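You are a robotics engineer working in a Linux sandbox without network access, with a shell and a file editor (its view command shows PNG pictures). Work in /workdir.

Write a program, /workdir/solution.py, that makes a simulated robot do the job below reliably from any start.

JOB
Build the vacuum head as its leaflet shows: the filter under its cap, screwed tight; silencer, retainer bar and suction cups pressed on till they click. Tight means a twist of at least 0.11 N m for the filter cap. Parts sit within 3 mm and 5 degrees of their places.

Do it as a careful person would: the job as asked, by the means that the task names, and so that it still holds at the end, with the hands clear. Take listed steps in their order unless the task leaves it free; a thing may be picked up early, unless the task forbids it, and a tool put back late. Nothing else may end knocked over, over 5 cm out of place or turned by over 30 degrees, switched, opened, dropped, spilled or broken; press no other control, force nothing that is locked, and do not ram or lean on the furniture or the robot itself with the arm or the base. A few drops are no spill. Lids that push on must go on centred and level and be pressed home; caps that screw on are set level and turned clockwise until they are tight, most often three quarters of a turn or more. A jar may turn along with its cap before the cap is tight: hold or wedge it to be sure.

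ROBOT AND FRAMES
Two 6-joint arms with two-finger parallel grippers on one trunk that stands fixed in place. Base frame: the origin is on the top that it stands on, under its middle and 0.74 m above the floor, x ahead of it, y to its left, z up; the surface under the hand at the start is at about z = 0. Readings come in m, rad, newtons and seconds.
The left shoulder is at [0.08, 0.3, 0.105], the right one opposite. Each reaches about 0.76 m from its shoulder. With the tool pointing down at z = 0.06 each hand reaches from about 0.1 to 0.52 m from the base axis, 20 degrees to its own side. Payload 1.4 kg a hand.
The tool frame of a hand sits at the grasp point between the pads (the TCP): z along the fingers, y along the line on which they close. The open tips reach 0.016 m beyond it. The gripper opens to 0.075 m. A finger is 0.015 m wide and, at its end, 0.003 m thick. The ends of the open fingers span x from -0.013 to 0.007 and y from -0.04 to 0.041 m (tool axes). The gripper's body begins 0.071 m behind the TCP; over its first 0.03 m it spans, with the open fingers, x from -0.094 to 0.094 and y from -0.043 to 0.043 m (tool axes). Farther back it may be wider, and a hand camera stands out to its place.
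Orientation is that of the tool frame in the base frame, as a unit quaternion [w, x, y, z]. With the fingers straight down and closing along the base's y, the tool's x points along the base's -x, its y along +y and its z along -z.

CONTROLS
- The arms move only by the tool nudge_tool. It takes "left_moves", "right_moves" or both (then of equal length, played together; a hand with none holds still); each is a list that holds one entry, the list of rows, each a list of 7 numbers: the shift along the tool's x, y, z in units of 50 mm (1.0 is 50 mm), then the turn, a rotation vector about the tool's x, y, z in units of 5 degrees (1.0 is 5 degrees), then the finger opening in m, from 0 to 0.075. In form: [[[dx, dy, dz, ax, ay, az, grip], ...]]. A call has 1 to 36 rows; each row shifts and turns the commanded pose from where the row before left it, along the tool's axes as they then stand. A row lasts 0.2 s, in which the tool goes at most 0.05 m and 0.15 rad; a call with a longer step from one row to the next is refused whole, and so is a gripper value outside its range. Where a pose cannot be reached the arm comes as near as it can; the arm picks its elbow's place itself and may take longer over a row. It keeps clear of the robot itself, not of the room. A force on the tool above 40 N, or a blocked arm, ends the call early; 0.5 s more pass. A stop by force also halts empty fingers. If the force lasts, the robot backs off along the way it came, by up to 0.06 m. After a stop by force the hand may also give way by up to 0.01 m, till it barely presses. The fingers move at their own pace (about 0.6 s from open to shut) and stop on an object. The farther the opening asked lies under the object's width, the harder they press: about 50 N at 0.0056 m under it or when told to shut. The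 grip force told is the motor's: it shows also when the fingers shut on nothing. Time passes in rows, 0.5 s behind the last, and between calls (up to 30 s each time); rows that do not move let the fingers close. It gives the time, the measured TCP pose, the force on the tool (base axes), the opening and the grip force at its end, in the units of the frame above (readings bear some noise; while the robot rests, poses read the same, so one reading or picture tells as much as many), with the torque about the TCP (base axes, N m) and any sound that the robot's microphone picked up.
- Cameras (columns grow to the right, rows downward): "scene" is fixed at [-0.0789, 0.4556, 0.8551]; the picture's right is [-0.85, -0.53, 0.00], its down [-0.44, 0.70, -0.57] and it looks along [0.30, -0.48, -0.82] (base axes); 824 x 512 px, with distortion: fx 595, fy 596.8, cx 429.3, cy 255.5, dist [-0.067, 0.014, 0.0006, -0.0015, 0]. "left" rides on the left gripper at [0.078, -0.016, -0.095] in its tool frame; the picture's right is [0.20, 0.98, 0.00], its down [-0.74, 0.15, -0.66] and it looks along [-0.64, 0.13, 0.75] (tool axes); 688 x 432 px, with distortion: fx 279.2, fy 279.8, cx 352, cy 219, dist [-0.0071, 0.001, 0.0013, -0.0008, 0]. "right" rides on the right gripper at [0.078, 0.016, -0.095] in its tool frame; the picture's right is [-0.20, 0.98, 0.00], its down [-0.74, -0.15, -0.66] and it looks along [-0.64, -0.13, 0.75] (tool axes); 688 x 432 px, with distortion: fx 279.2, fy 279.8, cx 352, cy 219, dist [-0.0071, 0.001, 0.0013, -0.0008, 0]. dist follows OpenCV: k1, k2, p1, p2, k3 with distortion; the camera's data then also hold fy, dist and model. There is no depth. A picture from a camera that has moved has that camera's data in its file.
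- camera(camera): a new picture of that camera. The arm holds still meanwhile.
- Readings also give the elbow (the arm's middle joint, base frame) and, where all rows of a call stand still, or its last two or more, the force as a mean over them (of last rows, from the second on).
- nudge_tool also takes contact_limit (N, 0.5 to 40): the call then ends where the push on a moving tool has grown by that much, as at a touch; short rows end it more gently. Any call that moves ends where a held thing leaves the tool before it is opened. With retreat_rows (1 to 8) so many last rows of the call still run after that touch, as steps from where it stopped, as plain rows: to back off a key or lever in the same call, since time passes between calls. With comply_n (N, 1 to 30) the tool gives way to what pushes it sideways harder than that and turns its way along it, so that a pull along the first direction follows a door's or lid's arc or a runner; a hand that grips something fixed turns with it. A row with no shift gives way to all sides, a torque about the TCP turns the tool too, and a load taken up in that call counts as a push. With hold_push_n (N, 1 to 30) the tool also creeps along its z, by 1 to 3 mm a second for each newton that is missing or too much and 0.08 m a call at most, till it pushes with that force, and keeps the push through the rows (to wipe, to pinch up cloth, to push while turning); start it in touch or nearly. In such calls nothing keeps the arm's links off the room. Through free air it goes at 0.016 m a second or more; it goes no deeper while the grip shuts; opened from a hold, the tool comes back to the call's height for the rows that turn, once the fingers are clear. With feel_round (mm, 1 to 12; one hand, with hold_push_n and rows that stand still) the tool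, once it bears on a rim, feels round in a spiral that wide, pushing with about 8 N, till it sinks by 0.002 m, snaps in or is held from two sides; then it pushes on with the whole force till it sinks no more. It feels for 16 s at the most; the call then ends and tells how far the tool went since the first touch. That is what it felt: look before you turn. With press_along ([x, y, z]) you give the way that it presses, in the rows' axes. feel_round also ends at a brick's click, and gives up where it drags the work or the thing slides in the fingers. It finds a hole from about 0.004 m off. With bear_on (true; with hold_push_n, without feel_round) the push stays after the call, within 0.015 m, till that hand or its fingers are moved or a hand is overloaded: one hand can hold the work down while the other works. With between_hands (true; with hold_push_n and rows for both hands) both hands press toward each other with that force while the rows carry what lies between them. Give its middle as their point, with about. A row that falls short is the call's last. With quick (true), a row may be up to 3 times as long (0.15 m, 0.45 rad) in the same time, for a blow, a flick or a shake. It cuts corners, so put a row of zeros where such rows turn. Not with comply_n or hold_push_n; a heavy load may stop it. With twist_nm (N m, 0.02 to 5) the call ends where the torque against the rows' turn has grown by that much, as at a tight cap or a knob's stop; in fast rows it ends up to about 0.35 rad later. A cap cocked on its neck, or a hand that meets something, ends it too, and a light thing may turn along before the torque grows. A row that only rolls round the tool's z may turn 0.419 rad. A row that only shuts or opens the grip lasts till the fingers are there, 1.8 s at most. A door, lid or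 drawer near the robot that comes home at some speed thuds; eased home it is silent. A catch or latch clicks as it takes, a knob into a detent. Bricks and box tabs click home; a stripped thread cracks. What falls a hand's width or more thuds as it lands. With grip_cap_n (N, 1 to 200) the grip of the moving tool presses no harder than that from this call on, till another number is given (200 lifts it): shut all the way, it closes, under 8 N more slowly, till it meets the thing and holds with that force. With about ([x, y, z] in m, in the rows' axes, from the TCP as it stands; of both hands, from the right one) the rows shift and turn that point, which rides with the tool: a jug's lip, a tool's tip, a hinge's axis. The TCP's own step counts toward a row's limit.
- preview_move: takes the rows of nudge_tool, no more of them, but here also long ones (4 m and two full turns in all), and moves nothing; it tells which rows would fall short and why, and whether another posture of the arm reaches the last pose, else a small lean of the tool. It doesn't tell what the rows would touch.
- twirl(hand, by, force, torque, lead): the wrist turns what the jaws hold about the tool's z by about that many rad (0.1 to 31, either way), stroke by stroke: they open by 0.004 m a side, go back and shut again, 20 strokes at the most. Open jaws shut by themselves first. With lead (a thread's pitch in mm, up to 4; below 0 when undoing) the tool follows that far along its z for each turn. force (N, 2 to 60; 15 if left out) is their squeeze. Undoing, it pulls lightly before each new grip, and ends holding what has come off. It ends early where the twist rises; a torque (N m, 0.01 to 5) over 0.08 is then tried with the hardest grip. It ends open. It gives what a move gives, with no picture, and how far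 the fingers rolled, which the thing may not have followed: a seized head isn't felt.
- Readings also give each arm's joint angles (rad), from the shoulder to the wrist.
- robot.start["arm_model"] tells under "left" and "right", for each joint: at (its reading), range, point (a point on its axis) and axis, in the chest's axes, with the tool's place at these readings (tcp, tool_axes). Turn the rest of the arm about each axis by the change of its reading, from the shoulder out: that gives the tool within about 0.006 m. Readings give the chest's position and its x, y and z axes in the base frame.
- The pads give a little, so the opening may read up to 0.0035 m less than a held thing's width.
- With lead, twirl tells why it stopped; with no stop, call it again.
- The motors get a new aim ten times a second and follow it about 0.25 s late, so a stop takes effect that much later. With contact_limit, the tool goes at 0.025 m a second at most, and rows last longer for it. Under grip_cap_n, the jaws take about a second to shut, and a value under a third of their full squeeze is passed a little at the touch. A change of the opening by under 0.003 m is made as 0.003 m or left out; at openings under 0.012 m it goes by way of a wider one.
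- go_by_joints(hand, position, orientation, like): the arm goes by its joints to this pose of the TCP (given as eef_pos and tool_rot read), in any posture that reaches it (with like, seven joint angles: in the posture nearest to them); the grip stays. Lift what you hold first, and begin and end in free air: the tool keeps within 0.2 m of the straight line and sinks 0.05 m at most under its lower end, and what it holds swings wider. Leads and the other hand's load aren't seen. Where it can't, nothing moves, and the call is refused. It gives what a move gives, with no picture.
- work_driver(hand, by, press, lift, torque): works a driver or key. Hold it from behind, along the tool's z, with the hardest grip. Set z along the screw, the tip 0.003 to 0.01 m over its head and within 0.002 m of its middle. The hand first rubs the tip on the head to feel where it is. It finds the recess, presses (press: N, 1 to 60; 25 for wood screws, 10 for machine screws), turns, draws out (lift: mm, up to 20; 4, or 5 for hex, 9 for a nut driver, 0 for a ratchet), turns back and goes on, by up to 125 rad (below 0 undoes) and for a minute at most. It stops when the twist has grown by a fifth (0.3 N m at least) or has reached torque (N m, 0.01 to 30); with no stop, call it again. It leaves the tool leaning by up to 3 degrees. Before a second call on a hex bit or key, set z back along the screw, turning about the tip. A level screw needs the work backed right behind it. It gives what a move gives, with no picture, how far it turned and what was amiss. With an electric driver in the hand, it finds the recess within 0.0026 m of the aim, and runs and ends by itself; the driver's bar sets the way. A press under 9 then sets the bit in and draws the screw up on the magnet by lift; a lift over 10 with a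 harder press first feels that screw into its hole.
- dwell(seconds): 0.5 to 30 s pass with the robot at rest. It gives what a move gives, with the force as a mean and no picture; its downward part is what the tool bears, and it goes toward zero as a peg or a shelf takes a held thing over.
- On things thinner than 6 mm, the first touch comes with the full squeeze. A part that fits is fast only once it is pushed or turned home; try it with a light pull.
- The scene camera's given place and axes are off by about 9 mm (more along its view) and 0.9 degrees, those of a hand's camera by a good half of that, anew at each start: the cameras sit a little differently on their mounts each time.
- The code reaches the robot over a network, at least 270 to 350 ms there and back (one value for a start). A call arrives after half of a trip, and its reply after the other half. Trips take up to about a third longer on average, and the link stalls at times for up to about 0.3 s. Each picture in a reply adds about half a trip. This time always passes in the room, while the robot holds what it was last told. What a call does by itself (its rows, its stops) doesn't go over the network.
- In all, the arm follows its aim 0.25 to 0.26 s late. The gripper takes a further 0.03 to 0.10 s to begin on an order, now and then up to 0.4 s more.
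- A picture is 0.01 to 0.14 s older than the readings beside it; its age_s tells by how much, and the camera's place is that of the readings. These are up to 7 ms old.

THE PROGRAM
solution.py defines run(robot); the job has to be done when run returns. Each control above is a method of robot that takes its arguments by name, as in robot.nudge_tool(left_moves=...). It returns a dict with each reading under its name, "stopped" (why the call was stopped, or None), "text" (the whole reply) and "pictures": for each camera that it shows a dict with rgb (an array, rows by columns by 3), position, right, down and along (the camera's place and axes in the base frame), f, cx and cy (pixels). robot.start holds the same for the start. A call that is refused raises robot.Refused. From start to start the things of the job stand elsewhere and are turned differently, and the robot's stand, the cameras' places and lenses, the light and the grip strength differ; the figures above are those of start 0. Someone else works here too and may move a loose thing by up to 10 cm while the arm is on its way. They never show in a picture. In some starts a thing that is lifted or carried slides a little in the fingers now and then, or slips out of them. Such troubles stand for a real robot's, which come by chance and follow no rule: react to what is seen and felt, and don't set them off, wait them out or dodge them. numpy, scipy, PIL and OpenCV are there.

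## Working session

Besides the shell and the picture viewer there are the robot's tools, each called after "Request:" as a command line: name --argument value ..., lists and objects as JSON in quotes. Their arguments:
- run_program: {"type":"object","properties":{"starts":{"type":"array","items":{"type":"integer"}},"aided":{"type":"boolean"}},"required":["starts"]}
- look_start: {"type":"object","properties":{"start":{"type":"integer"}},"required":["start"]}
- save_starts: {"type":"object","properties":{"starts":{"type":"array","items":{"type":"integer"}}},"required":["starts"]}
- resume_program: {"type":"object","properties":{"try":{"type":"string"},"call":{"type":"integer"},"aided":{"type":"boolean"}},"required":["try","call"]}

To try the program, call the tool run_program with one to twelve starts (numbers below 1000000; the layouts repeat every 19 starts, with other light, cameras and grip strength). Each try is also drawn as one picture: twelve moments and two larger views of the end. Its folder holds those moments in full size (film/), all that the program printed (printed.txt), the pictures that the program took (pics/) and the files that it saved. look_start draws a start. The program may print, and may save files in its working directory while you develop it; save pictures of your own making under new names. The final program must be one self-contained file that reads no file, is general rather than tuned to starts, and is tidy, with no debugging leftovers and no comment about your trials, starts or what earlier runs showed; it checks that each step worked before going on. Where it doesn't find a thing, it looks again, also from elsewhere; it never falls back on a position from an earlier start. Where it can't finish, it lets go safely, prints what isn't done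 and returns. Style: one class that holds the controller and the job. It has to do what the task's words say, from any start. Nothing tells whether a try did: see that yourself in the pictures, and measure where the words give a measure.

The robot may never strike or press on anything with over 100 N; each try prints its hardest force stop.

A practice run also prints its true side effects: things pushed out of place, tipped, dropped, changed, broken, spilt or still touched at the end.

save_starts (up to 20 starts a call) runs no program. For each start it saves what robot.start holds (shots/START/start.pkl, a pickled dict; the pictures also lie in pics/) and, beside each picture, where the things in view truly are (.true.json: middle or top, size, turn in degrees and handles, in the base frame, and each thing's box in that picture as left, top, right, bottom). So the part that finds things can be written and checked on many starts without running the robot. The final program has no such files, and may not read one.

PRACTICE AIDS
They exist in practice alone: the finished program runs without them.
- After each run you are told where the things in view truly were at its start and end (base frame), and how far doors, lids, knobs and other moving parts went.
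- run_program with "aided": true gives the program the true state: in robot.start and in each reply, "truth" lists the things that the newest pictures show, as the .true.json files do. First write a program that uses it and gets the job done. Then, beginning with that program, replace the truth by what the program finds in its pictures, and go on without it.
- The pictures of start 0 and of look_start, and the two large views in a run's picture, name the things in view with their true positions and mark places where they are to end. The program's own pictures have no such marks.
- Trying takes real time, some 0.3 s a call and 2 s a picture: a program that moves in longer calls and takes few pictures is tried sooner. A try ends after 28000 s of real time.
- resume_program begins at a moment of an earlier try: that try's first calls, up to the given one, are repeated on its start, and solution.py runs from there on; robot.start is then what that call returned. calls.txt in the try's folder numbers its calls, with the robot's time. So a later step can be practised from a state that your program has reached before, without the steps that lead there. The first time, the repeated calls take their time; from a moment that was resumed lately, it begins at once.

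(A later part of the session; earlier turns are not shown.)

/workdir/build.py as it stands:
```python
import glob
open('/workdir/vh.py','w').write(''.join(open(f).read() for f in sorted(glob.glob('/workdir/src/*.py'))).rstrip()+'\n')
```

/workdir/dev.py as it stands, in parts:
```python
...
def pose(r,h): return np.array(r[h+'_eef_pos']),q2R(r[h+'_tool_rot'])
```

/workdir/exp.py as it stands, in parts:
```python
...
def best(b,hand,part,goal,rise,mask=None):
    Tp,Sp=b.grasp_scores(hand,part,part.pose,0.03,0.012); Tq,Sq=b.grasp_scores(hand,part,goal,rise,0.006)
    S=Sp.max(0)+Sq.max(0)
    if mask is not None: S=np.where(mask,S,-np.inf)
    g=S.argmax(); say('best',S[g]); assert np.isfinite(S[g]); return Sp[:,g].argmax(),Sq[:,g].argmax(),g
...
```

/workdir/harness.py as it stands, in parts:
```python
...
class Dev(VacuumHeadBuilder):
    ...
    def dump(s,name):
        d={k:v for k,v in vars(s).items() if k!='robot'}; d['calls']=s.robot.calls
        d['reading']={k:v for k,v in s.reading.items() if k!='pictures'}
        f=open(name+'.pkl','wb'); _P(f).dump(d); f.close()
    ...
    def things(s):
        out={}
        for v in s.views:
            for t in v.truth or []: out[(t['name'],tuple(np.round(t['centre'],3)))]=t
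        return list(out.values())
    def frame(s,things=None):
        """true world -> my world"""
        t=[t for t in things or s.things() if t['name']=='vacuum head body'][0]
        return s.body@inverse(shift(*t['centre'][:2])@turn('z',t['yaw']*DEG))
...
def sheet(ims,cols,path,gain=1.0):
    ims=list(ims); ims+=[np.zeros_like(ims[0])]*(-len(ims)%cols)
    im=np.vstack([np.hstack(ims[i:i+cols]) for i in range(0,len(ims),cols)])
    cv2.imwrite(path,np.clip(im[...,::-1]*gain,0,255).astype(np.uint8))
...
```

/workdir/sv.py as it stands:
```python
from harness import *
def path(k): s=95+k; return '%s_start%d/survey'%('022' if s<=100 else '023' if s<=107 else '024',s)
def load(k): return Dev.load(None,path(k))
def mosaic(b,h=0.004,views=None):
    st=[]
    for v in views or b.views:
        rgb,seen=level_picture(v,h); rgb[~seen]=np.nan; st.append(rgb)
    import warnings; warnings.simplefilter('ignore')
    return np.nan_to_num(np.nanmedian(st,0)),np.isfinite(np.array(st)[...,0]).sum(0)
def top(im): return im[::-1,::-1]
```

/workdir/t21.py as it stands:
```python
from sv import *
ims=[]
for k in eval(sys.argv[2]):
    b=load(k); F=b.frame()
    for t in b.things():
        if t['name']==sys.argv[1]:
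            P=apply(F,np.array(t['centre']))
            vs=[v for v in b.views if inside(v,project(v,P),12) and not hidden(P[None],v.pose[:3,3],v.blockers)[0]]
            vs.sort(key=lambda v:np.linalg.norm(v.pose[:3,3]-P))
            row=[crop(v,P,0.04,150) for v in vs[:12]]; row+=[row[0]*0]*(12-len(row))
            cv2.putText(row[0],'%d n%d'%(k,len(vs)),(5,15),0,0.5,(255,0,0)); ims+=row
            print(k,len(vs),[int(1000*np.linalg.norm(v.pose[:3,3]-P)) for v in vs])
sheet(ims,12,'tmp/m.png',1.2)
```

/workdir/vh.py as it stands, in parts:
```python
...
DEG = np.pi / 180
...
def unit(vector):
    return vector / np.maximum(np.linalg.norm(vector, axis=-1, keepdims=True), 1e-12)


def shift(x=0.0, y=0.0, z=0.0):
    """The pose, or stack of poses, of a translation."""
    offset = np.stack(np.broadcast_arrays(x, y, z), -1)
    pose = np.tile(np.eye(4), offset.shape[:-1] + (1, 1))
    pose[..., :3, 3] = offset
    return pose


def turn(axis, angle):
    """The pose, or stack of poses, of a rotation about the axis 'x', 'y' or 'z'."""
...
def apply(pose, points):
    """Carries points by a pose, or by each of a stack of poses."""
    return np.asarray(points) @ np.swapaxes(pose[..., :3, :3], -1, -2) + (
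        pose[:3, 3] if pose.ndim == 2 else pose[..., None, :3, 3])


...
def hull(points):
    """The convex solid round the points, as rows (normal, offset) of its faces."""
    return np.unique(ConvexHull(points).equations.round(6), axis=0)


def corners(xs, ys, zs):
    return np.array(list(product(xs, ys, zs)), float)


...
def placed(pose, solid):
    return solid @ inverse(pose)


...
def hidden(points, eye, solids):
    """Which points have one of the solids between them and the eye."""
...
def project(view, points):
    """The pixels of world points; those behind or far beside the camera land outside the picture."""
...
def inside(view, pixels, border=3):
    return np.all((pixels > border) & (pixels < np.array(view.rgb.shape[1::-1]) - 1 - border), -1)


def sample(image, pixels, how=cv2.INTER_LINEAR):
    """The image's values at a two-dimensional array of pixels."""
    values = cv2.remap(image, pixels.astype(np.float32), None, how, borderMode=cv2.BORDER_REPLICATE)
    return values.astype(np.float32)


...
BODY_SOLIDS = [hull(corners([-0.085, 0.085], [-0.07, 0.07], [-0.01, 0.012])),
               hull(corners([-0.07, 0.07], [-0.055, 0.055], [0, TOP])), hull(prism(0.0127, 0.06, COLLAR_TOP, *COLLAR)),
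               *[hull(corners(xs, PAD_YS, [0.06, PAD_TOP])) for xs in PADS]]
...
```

View /workdir/tmp/m.png

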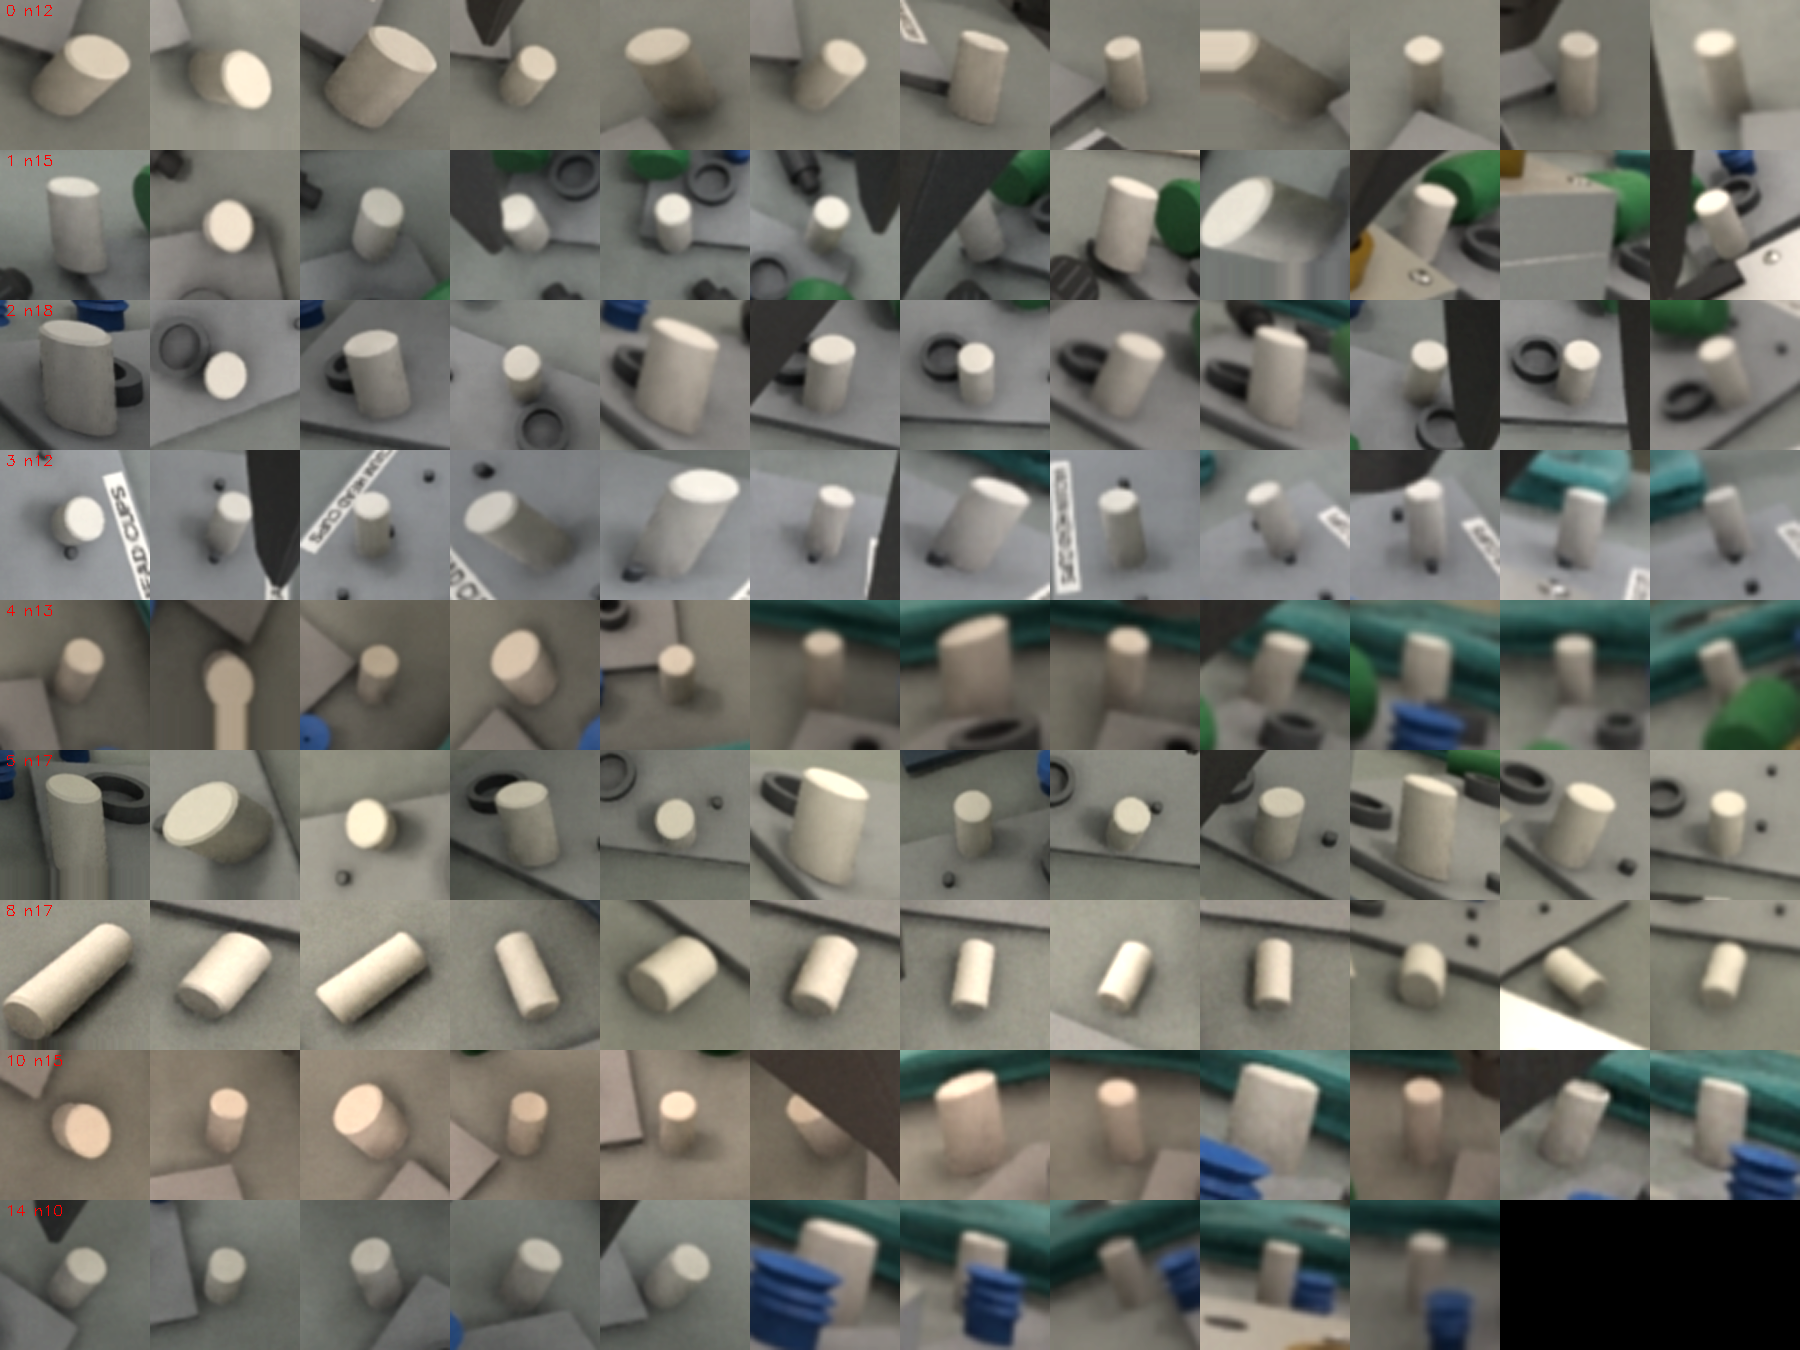

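```bash
cd /workdir; cat > t22.py <<'E'
from sv import *
from collections import defaultdict
S=defaultdict(list)
G=np.dstack([GRID,np.zeros(GRID.shape[:2])])[30:190:5,100:520:5].reshape(-1,3)
for k in range(19):
    b=load(k); F=b.frame()
    for v in b.views:
        px=project(v,G); ok=inside(v,px)&~hidden(G,v.pose[:3,3],v.blockers)
        if ok.sum()<100: continue
        L=np.log(v.rgb+12.0).astype(np.float32); ref=np.median(sample(L,px[ok][None])[0],0)
        for t in b.things():
            P=apply(F,np.array(t['centre'])); n=t['name']
            if n=='air filter' and t['tilt']==0: P=P+[0,0,0.017]
            if 'shirt' in n: P=P+[0.07,0,0]; n+=' L' if P[1]>0 else ' R'
            if n=='vacuum head body': P=apply(b.body,np.array([0.078,0,0.011]))
            if n=='retainer bar': P=apply(F@shift(*t['centre'])@turn('z',t['yaw']*DEG),np.array([0.058,0,0.005]))
            if 'board' in n: P=apply(F@shift(*t['centre'][:2])@turn('z',t['yaw']*DEG),np.array([0.08,-0.055,0.008]))
            if np.linalg.norm(v.pose[:3,3]-P)<0.36 and inside(v,project(v,P),8) and not hidden(P[None],v.pose[:3,3],v.blockers+[placed(b.body,BODY_SOLIDS[1])])[0]:
                S[n].append(sample(L,project(v,P)[None,None])[0,0]-ref)
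for n,x in S.items():
    x=np.array(x); l=x.mean(1); a=(x[:,0]-x[:,1]); c=(x[:,0]+x[:,1])/2-x[:,2]
    q=lambda z:np.percentile(z,[5,25,50,75,95]).round(2)
    print('%-18s'%n,len(x),'L',q(l),'r-g',q(a),'y-b',q(c),'med',np.median(x,0).round(2))
E
time python3 t22.py; python3 t21.py "silencer" "[0,1,2,5,9,11,15,18]"
```

```text
cup stem           608 L [-0.97 -0.85 -0.76 -0.65 -0.08] r-g [0.19 0.23 0.25 0.29 0.43] y-b [0.91 1.04 1.09 1.14 1.28] med [-0.25 -0.52 -1.49]
retainer bar       164 L [-0.46 -0.32 -0.24 -0.13 -0.01] r-g [0.67 0.75 0.78 0.8  0.82] y-b [0.63 0.76 0.8  0.85 0.91] med [ 0.42 -0.34 -0.77]
yellow t-shirt L   59 L [-0.26 -0.11 -0.04  0.02  0.1 ] r-g [0.1  0.15 0.17 0.18 0.19] y-b [0.12 0.71 0.82 0.88 0.96] med [ 0.33  0.16 -0.59]
stem board         162 L [-0.11  0.03  0.09  0.17  0.27] r-g [-0.05 -0.02 -0.    0.01  0.02] y-b [-0.09 -0.05 -0.04 -0.04 -0.03] med [0.07 0.08 0.12]
filter cap         112 L [-0.71 -0.54 -0.42 -0.3  -0.04] r-g [-0.62 -0.55 -0.52 -0.43 -0.28] y-b [0.07 0.1  0.11 0.13 0.15] med [-0.65 -0.12 -0.49]
silencer           151 L [-1.05 -0.82 -0.68 -0.56 -0.4 ] r-g [-0.04  0.01  0.02  0.03  0.05] y-b [-0.04 -0.02 -0.01  0.    0.02] med [-0.68 -0.7  -0.67]
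teal t-shirt R     66 L [-0.5  -0.39 -0.28 -0.18 -0.08] r-g [-0.54 -0.47 -0.43 -0.3   0.07] y-b [-0.26 -0.22 -0.2  -0.14  0.05] med [-0.56 -0.14 -0.15]
air filter         158 L [0.28 0.44 0.5  0.56 0.66] r-g [0.02 0.04 0.05 0.06 0.08] y-b [0.04 0.05 0.06 0.07 0.09] med [0.55 0.5  0.46]
suction cup        555 L [-0.9  -0.63 -0.43 -0.3  -0.2 ] r-g [-0.52 -0.48 -0.44 -0.4  -0.32] y-b [-0.8  -0.75 -0.72 -0.68 -0.62] med [-0.89 -0.45  0.04]
cup board          84 L [-0.06  0.05  0.13  0.16  0.2 ] r-g [-0.01  0.01  0.02  0.02  0.05] y-b [-0.03 -0.02 -0.02 -0.01  0.  ] med [0.13 0.12 0.14]
vacuum head body   140 L [-1.02 -0.79 -0.64 -0.54 -0.36] r-g [-0.18 -0.13 -0.09 -0.07 -0.02] y-b [-0.26 -0.22 -0.19 -0.16 -0.09] med [-0.76 -0.66 -0.52]
box leaflet        15 L [0.1  0.23 0.29 0.39 0.54] r-g [0.05 0.06 0.07 0.14 0.33] y-b [0.08 0.09 0.1  0.14 0.22] med [0.39 0.29 0.24]
vacuum head leaflet 3 L [-0.05  0.02  0.11  0.21  0.29] r-g [0.05 0.05 0.05 0.05 0.05] y-b [0.07 0.07 0.07 0.07 0.08] med [0.16 0.11 0.06]
backup pack leaflet 8 L [-0.49  0.22  0.32  0.48  0.52] r-g [-0.1   0.02  0.03  0.04  0.07] y-b [-0.77 -0.25 -0.07  0.02  0.05] med [0.29 0.29 0.35]
0 16 [261, 269, 277, 280, 309, 333, 348, 353, 368, 393, 404, 408, 418, 434, 435, 457]
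1 17 [213, 238, 257, 264, 270, 273, 280, 283, 285, 287, 288, 288, 321, 325, 329, 333, 338]
2 15 [253, 278, 293, 311, 356, 380, 398, 409, 409, 427, 445, 464, 505, 514, 517]
5 13 [234, 274, 300, 353, 353, 396, 428, 481, 514, 519, 522, 600, 601]
9 13 [248, 250, 260, 305, 332, 434, 452, 475, 491, 509, 559, 563, 570]
11 13 [256, 264, 267, 321, 347, 441, 449, 465, 495, 513, 553, 575, 576]
15 12 [247, 252, 293, 298, 317, 350, 407, 417, 451, 471, 474, 533]
18 13 [278, 291, 301, 312, 345, 387, 389, 398, 398, 407, 422, 430, 499]
real	0m9.175s
user	0m8.940s
sys	0m0.376s
```

View /workdir/tmp/m.png

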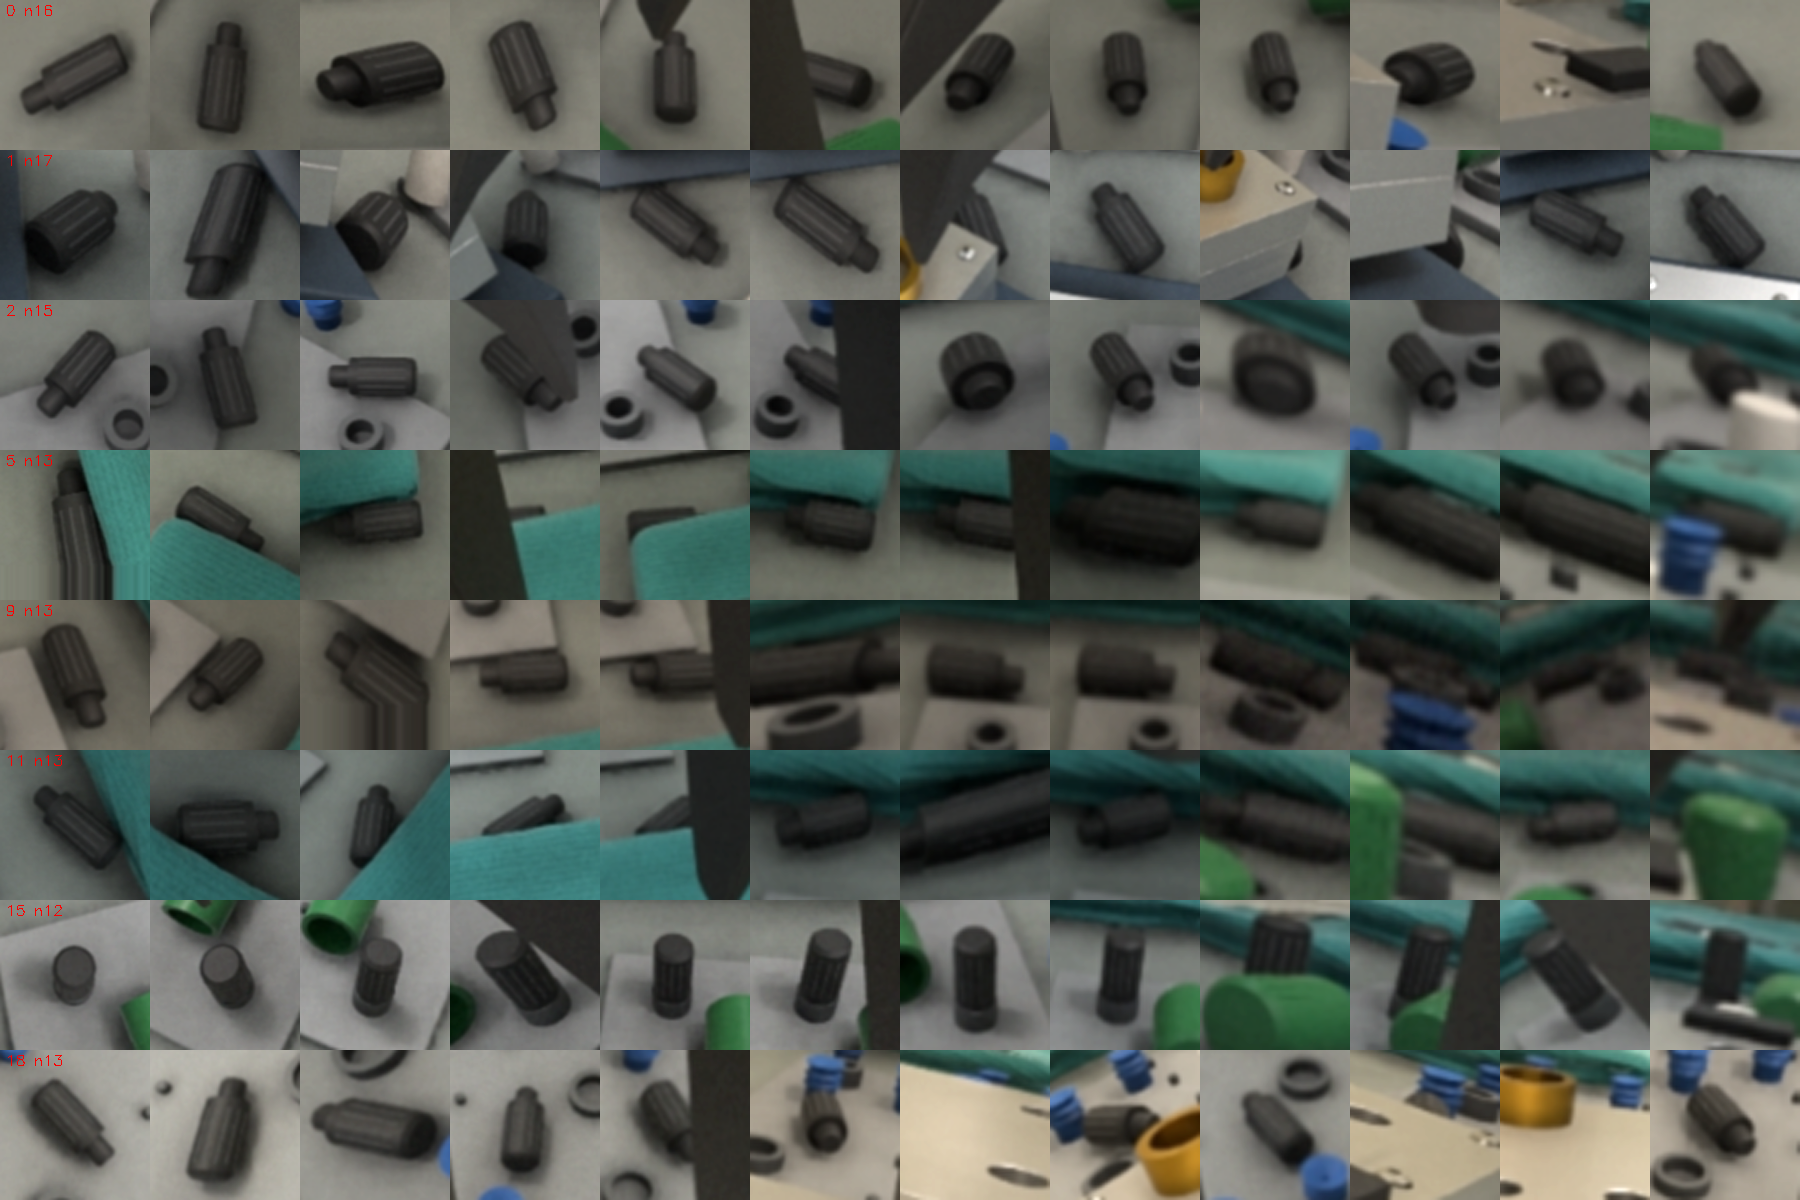

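```bash
cd /workdir; cat > t23.py <<'E'
from sv import *
for k in (0,5,11):
    b=load(k)
    for t in b.things():
        if 'shirt' in t['name'] or 'leaflet' in t['name'] or t['name']=='silencer': print(k,{a:v for a,v in t.items() if a not in('box',)})
b=load(5); ims=[]
for h in (0.0,0.01,0.02,0.03,0.04,0.05):
    m,c=mosaic(b,h,[v for v in b.views if v.hand=='right']); im=cv2.resize(top(m)[20:220,400:620],None,fx=2.5,fy=2.5).astype(np.uint8).copy(); cv2.putText(im,str(h),(5,15),0,0.5,(255,0,0)); ims.append(im)
sheet(ims,3,'tmp/m.png',1.3)
E
time python3 t23.py
```

```text
0 {'name': 'silencer', 'centre': [0.354, -0.19, 0.01], 'size': [0.02, 0.02, 0.045], 'yaw': -161.0, 'tilt': 90, 'foot_top_z': [-0.002, 0.022]}
0 {'name': 'teal t-shirt', 'centre': [0.315, -0.481, 0.011], 'corners': [[0.206, -0.387, 0.014], [0.204, -0.579, 0.01], [0.428, -0.586, 0.009], [0.427, -0.38, 0.007]], 'top_z': 0.032, 'own_corners': [[0.435, -0.457, 0.013], [0.433, -0.522, 0.009], [0.347, -0.551, 0.009], [0.348, -0.408, 0.011]], 'lies_open': 0.28, 'neck': [0.44, -0.478, 0.008]}
0 {'name': 'yellow t-shirt', 'centre': [0.265, 0.519, 0.011], 'corners': [[0.156, 0.613, 0.014], [0.154, 0.421, 0.01], [0.378, 0.414, 0.009], [0.377, 0.62, 0.007]], 'top_z': 0.032, 'own_corners': [[0.385, 0.543, 0.013], [0.383, 0.478, 0.009], [0.297, 0.449, 0.009], [0.298, 0.592, 0.011]], 'lies_open': 0.27, 'neck': [0.39, 0.522, 0.008]}
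0 {'name': 'vacuum head leaflet', 'centre': [0.571, 0.02, 0.133], 'size': [0.42, 0.193, 0.265], 'yaw': -90.0, 'tilt': 0, 'foot_top_z': [0.0, 0.265]}
0 {'name': 'box leaflet', 'centre': [0.571, -0.412, 0.133], 'size': [0.42, 0.193, 0.265], 'yaw': -90.0, 'tilt': 0, 'foot_top_z': [0.0, 0.265]}
0 {'name': 'backup pack leaflet', 'centre': [0.571, 0.452, 0.133], 'size': [0.42, 0.193, 0.265], 'yaw': -90.0, 'tilt': 0, 'foot_top_z': [0.0, 0.265]}
5 {'name': 'silencer', 'centre': [0.279, -0.275, 0.01], 'size': [0.02, 0.02, 0.045], 'yaw': 84.0, 'tilt': 90, 'foot_top_z': [-0.003, 0.024]}
5 {'name': 'teal t-shirt', 'centre': [0.365, -0.381, 0.011], 'corners': [[0.256, -0.287, 0.014], [0.254, -0.479, 0.01], [0.478, -0.486, 0.009], [0.477, -0.28, 0.007]], 'top_z': 0.032, 'own_corners': [[0.485, -0.357, 0.013], [0.483, -0.422, 0.009], [0.397, -0.451, 0.009], [0.398, -0.308, 0.011]], 'lies_open': 0.28, 'neck': [0.49, -0.378, 0.008]}
5 {'name': 'box leaflet', 'centre': [0.621, -0.312, 0.133], 'size': [0.42, 0.193, 0.265], 'yaw': -90.0, 'tilt': 0, 'foot_top_z': [0.0, 0.265]}
5 {'name': 'yellow t-shirt', 'centre': [0.315, 0.619, 0.011], 'corners': [[0.206, 0.713, 0.014], [0.204, 0.521, 0.01], [0.428, 0.514, 0.009], [0.427, 0.72, 0.007]], 'top_z': 0.032, 'own_corners': [[0.435, 0.643, 0.013], [0.433, 0.578, 0.009], [0.347, 0.549, 0.009], [0.348, 0.692, 0.011]], 'lies_open': 0.27, 'neck': [0.44, 0.622, 0.008]}
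5 {'name': 'vacuum head leaflet', 'centre': [0.621, 0.12, 0.133], 'size': [0.42, 0.193, 0.265], 'yaw': -90.0, 'tilt': 0, 'foot_top_z': [0.0, 0.265]}
11 {'name': 'silencer', 'centre': [0.343, -0.317, 0.01], 'size': [0.02, 0.02, 0.045], 'yaw': 121.0, 'tilt': 90, 'foot_top_z': [-0.001, 0.021]}
11 {'name': 'teal t-shirt', 'centre': [0.365, -0.431, 0.011], 'corners': [[0.256, -0.337, 0.014], [0.254, -0.529, 0.01], [0.478, -0.536, 0.009], [0.477, -0.33, 0.007]], 'top_z': 0.032, 'own_corners': [[0.485, -0.407, 0.013], [0.483, -0.472, 0.009], [0.397, -0.501, 0.009], [0.398, -0.358, 0.011]], 'lies_open': 0.28, 'neck': [0.49, -0.428, 0.008]}
11 {'name': 'box leaflet', 'centre': [0.621, -0.362, 0.133], 'size': [0.42, 0.193, 0.265], 'yaw': -90.0, 'tilt': 0, 'foot_top_z': [0.0, 0.265]}
11 {'name': 'yellow t-shirt', 'centre': [0.315, 0.569, 0.011], 'corners': [[0.206, 0.663, 0.014], [0.204, 0.471, 0.01], [0.428, 0.464, 0.009], [0.427, 0.67, 0.007]], 'top_z': 0.032, 'own_corners': [[0.435, 0.593, 0.013], [0.433, 0.528, 0.009], [0.347, 0.499, 0.009], [0.348, 0.642, 0.011]], 'lies_open': 0.27, 'neck': [0.44, 0.572, 0.008]}
11 {'name': 'vacuum head leaflet', 'centre': [0.621, 0.07, 0.133], 'size': [0.42, 0.193, 0.265], 'yaw': -90.0, 'tilt': 0, 'foot_top_z': [0.0, 0.265]}
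real	0m14.567s
user	0m25.411s
sys	0m0.793s
```

View /workdir/tmp/m.png

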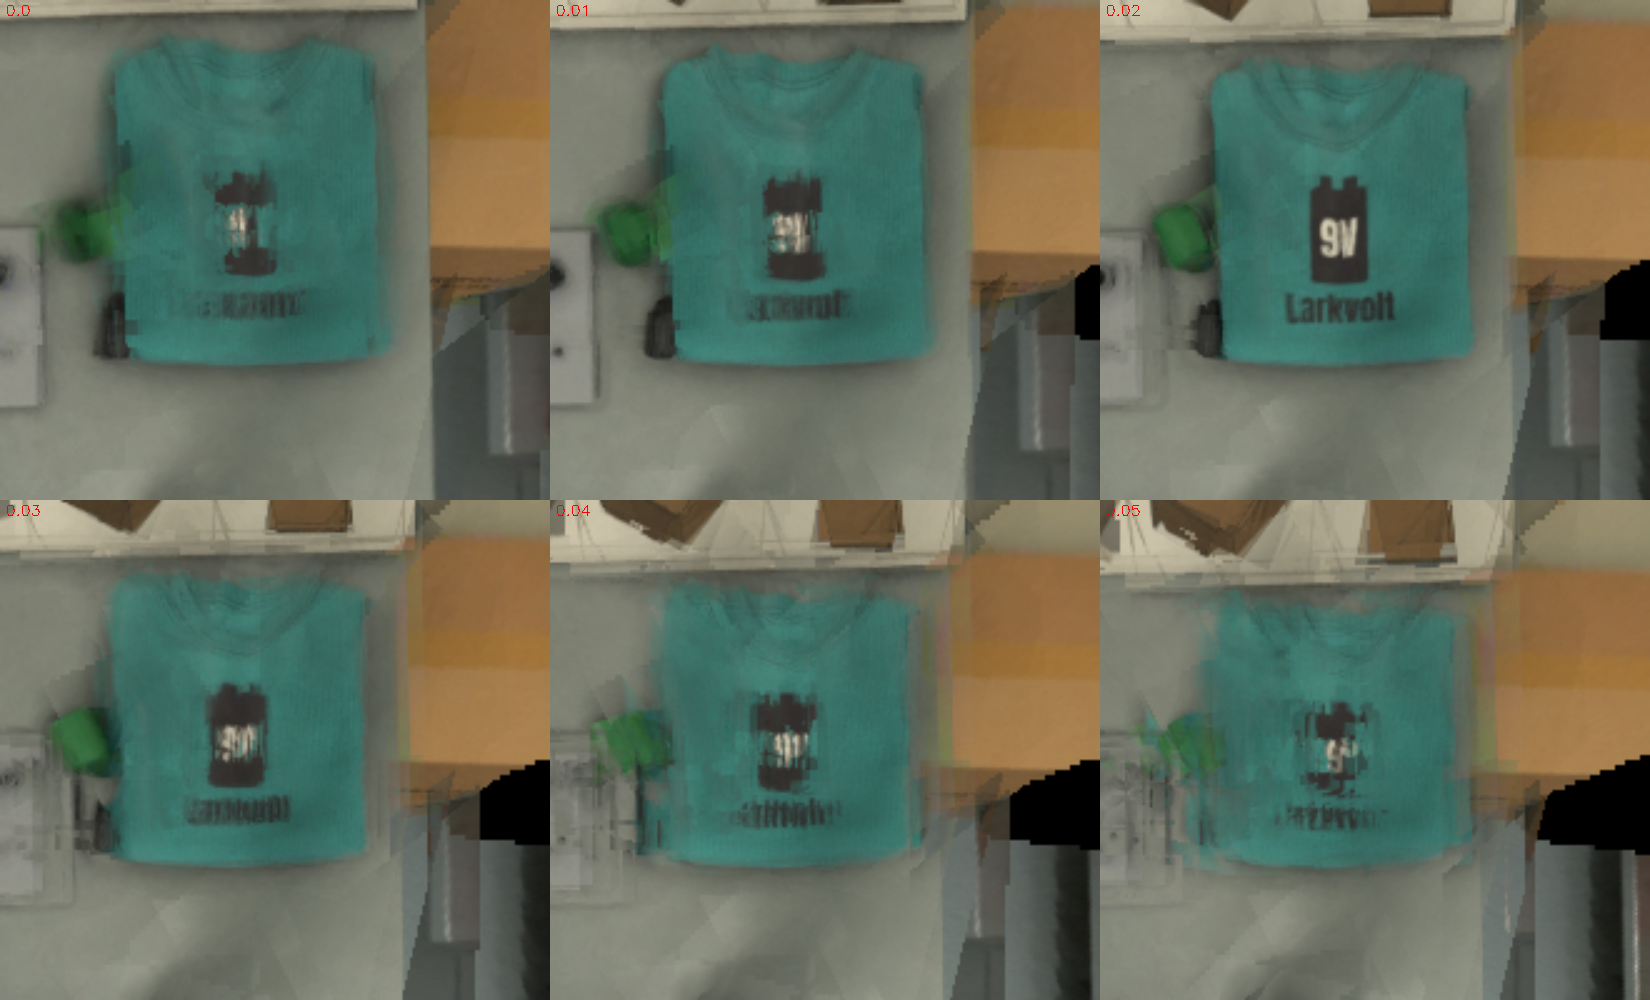

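```bash
cd /workdir
cat > src/f_find.py <<'E'


# ---------------------------------------------------------------- finding things

VOXEL = 0.004
VOXELS = np.stack(np.meshgrid(np.arange(0.08, 0.56, VOXEL), np.arange(-0.6, 0.6, VOXEL),
                              np.arange(VOXEL / 2, 0.072, VOXEL), indexing="ij"), -1).astype(np.float32)
# Shades are logarithms of lightness, of red over green and of yellow over blue, all relative to the table's.
SHADES = {"filter": (0.55, 0.05, 0.06), "filter cap": (-0.42, -0.5, 0.11), "silencer": (-0.75, 0.0, 0.0),
          "stem": (-0.7, 0.25, 1.05), "retainer bar": (-0.24, 0.78, 0.8), "suction cup": (-0.43, -0.44, -0.72),
          "yellow cloth": (0.0, 0.17, 0.82), "teal cloth": (-0.28, -0.42, -0.19), "table": (0.0, 0.0, 0.0),
          "plate": (-0.64, -0.1, -0.2)}
TO_SHADE = np.array([[1 / 3, 1, 0.5], [1 / 3, -1, 0.5], [1 / 3, 0, -1]], np.float32)


def vote(views):
    """For each shade, the share of the views that show it at each voxel; under "light", the mean lightness."""
    points = VOXELS.reshape(-1, 3)
    sums = np.zeros((len(points), len(SHADES) + 2), np.float32)
    for view in views:
        eye, (height, width) = view.pose[:3, 3], view.rgb.shape[:2]
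        rays = np.dstack([*np.meshgrid(*(np.arange(2, size, 4.0) for size in (width, height)))])
        rays = np.dstack([(rays - view.centre) / view.focal, np.ones(rays.shape[:2])]) @ view.pose[:3, :3].T
        floor = eye - rays * eye[2] / np.minimum(rays[..., 2:], -0.05)
        covered = hidden(floor.reshape(-1, 3), eye, view.blockers).reshape(rays.shape[:2]).astype(np.uint8)
        weights = np.maximum(-unit(rays)[..., 2] - 0.25, 0) * (cv2.dilate(covered, np.ones((3, 3))) == 0)
        table = (weights > 0) & (np.abs(floor[..., 0] - 0.26) < 0.16) & (np.abs(floor[..., 1]) < 0.4)
        if table.sum() < 300:
            continue
        shades = np.log(view.rgb + np.float32(12)) @ TO_SHADE
        shades -= np.median(shades[2::4, 2::4][table], 0)
        nearest = np.argmin([((shades - np.float32(shade)) ** 2) @ np.float32([0.15, 1, 1])
                             for shade in SHADES.values()], 0)
        pixels = project(view, points)
        seen = np.flatnonzero(inside(view, pixels))
        column, row = np.rint(pixels[seen]).astype(int).T
        weight = weights[row // 4, column // 4]
        sums[seen, nearest[row, column]] += weight
        sums[seen, -2] += weight * np.clip(shades[row, column, 0], -0.5, 0.5)
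        sums[seen, -1] += weight
    shares = (sums[:, :-1] / (sums[:, -1:] + 0.3)).T.reshape(-1, *VOXELS.shape[:3])
    return dict(zip([*SHADES, "light"], shares))


def voxel_values(volume, points):
    cells = np.clip(np.rint((points - VOXELS[0, 0, 0]) / VOXEL).astype(int), 0, np.array(volume.shape) - 1)
    return volume[cells[..., 0], cells[..., 1], cells[..., 2]]


def find_leaflets(votes):
    """The half-space behind the leaflets, from their bright lower edge."""
    poses = np.array([shift(x) @ turn("z", yaw * DEG) for x in np.arange(0.38, 0.55, 0.002) for yaw in range(-5, 6)])
    front, behind = (voxel_values(votes["light"], apply(poses, corners(xs, np.arange(-0.4, 0.4, 0.01), [0])))
                     for xs in ([-0.004, -0.008], [0.002, 0.006]))
    foot = poses[(behind - front).sum(1).argmax()]
    return placed(foot, np.array([[-0.83, 0.0, 0.56, 0.0]]))


def find_cloth(votes):
    """Solids round the folded shirts."""
    layer = (votes["yellow cloth"] + votes["teal cloth"])[..., 5] > 0.55
    layer = cv2.morphologyEx(cv2.morphologyEx(layer.astype(np.uint8), cv2.MORPH_CLOSE, np.ones((3, 3))),
                             cv2.MORPH_OPEN, np.ones((9, 9)))
    count, patches = cv2.connectedComponents(layer)
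    flats = [VOXELS[patches == k, 0, :2] for k in range(1, count)]
    return [hull(np.vstack([np.c_[flat, np.full(len(flat), z)] for z in (-0.01, 0.028)]))
            for flat in flats if len(flat) * VOXEL ** 2 > 0.004]


def nearest_views(views, point, count):
    """The views that show a point best."""
    seen = [view for view in views if inside(view, project(view, point), 12)
            and not hidden(point[None], view.pose[:3, 3], view.blockers)[0]]
    return sorted(seen, key=lambda view: np.linalg.norm(view.pose[:3, 3] - point))[:count]


def find_boards(votes, views):
    """The two boards, found by their bright labels."""
    light = cv2.resize(votes["light"][..., 1:3].mean(2), None, fx=2, fy=2)
    ...
E
python3 build.py; cat > t24.py <<'E'
from sv import *
import time
ims=[]
for k in eval(sys.argv[1]):
    b=load(k); t=time.process_time(); b.parts=[]
    views=[Record(**{**vars(v),'blockers':v.hands+[placed(b.body,s) for s in BODY_SOLIDS[1:]]}) for v in b.views]
    V=vote(views); print(k,time.process_time()-t)
    pickle.dump({n:x.astype(np.float16) for n,x in V.items()},open('tmp/votes%d.pkl'%k,'wb'))
    if len(ims)>=12: continue
    f=lambda *a:cv2.resize(top(np.dstack(a))*210,None,fx=2,fy=2,interpolation=cv2.INTER_NEAREST)
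    mx=lambda n:V[n].max(2)
    L=V['light'][...,1:3].mean(2)+0.5
    ims+=[f(L,L,L),f(mx('stem')+mx('retainer bar'),mx('filter cap')+mx('stem')*.7,mx('suction cup')),f(mx('filter'),mx('silencer'),V['teal cloth'][...,5]+V['yellow cloth'][...,5])]
sheet(ims,3,'tmp/m.png',1.2)
E
export OMP_NUM_THREADS=1 OPENBLAS_NUM_THREADS=1; time python3 t24.py "[5,0,9,10]"
```

```text
5 5.223803685
0 5.236079663999999
9 4.7937039200000005
10 4.7144381079999995
real	0m21.309s
user	0m20.807s
sys	0m0.328s
```

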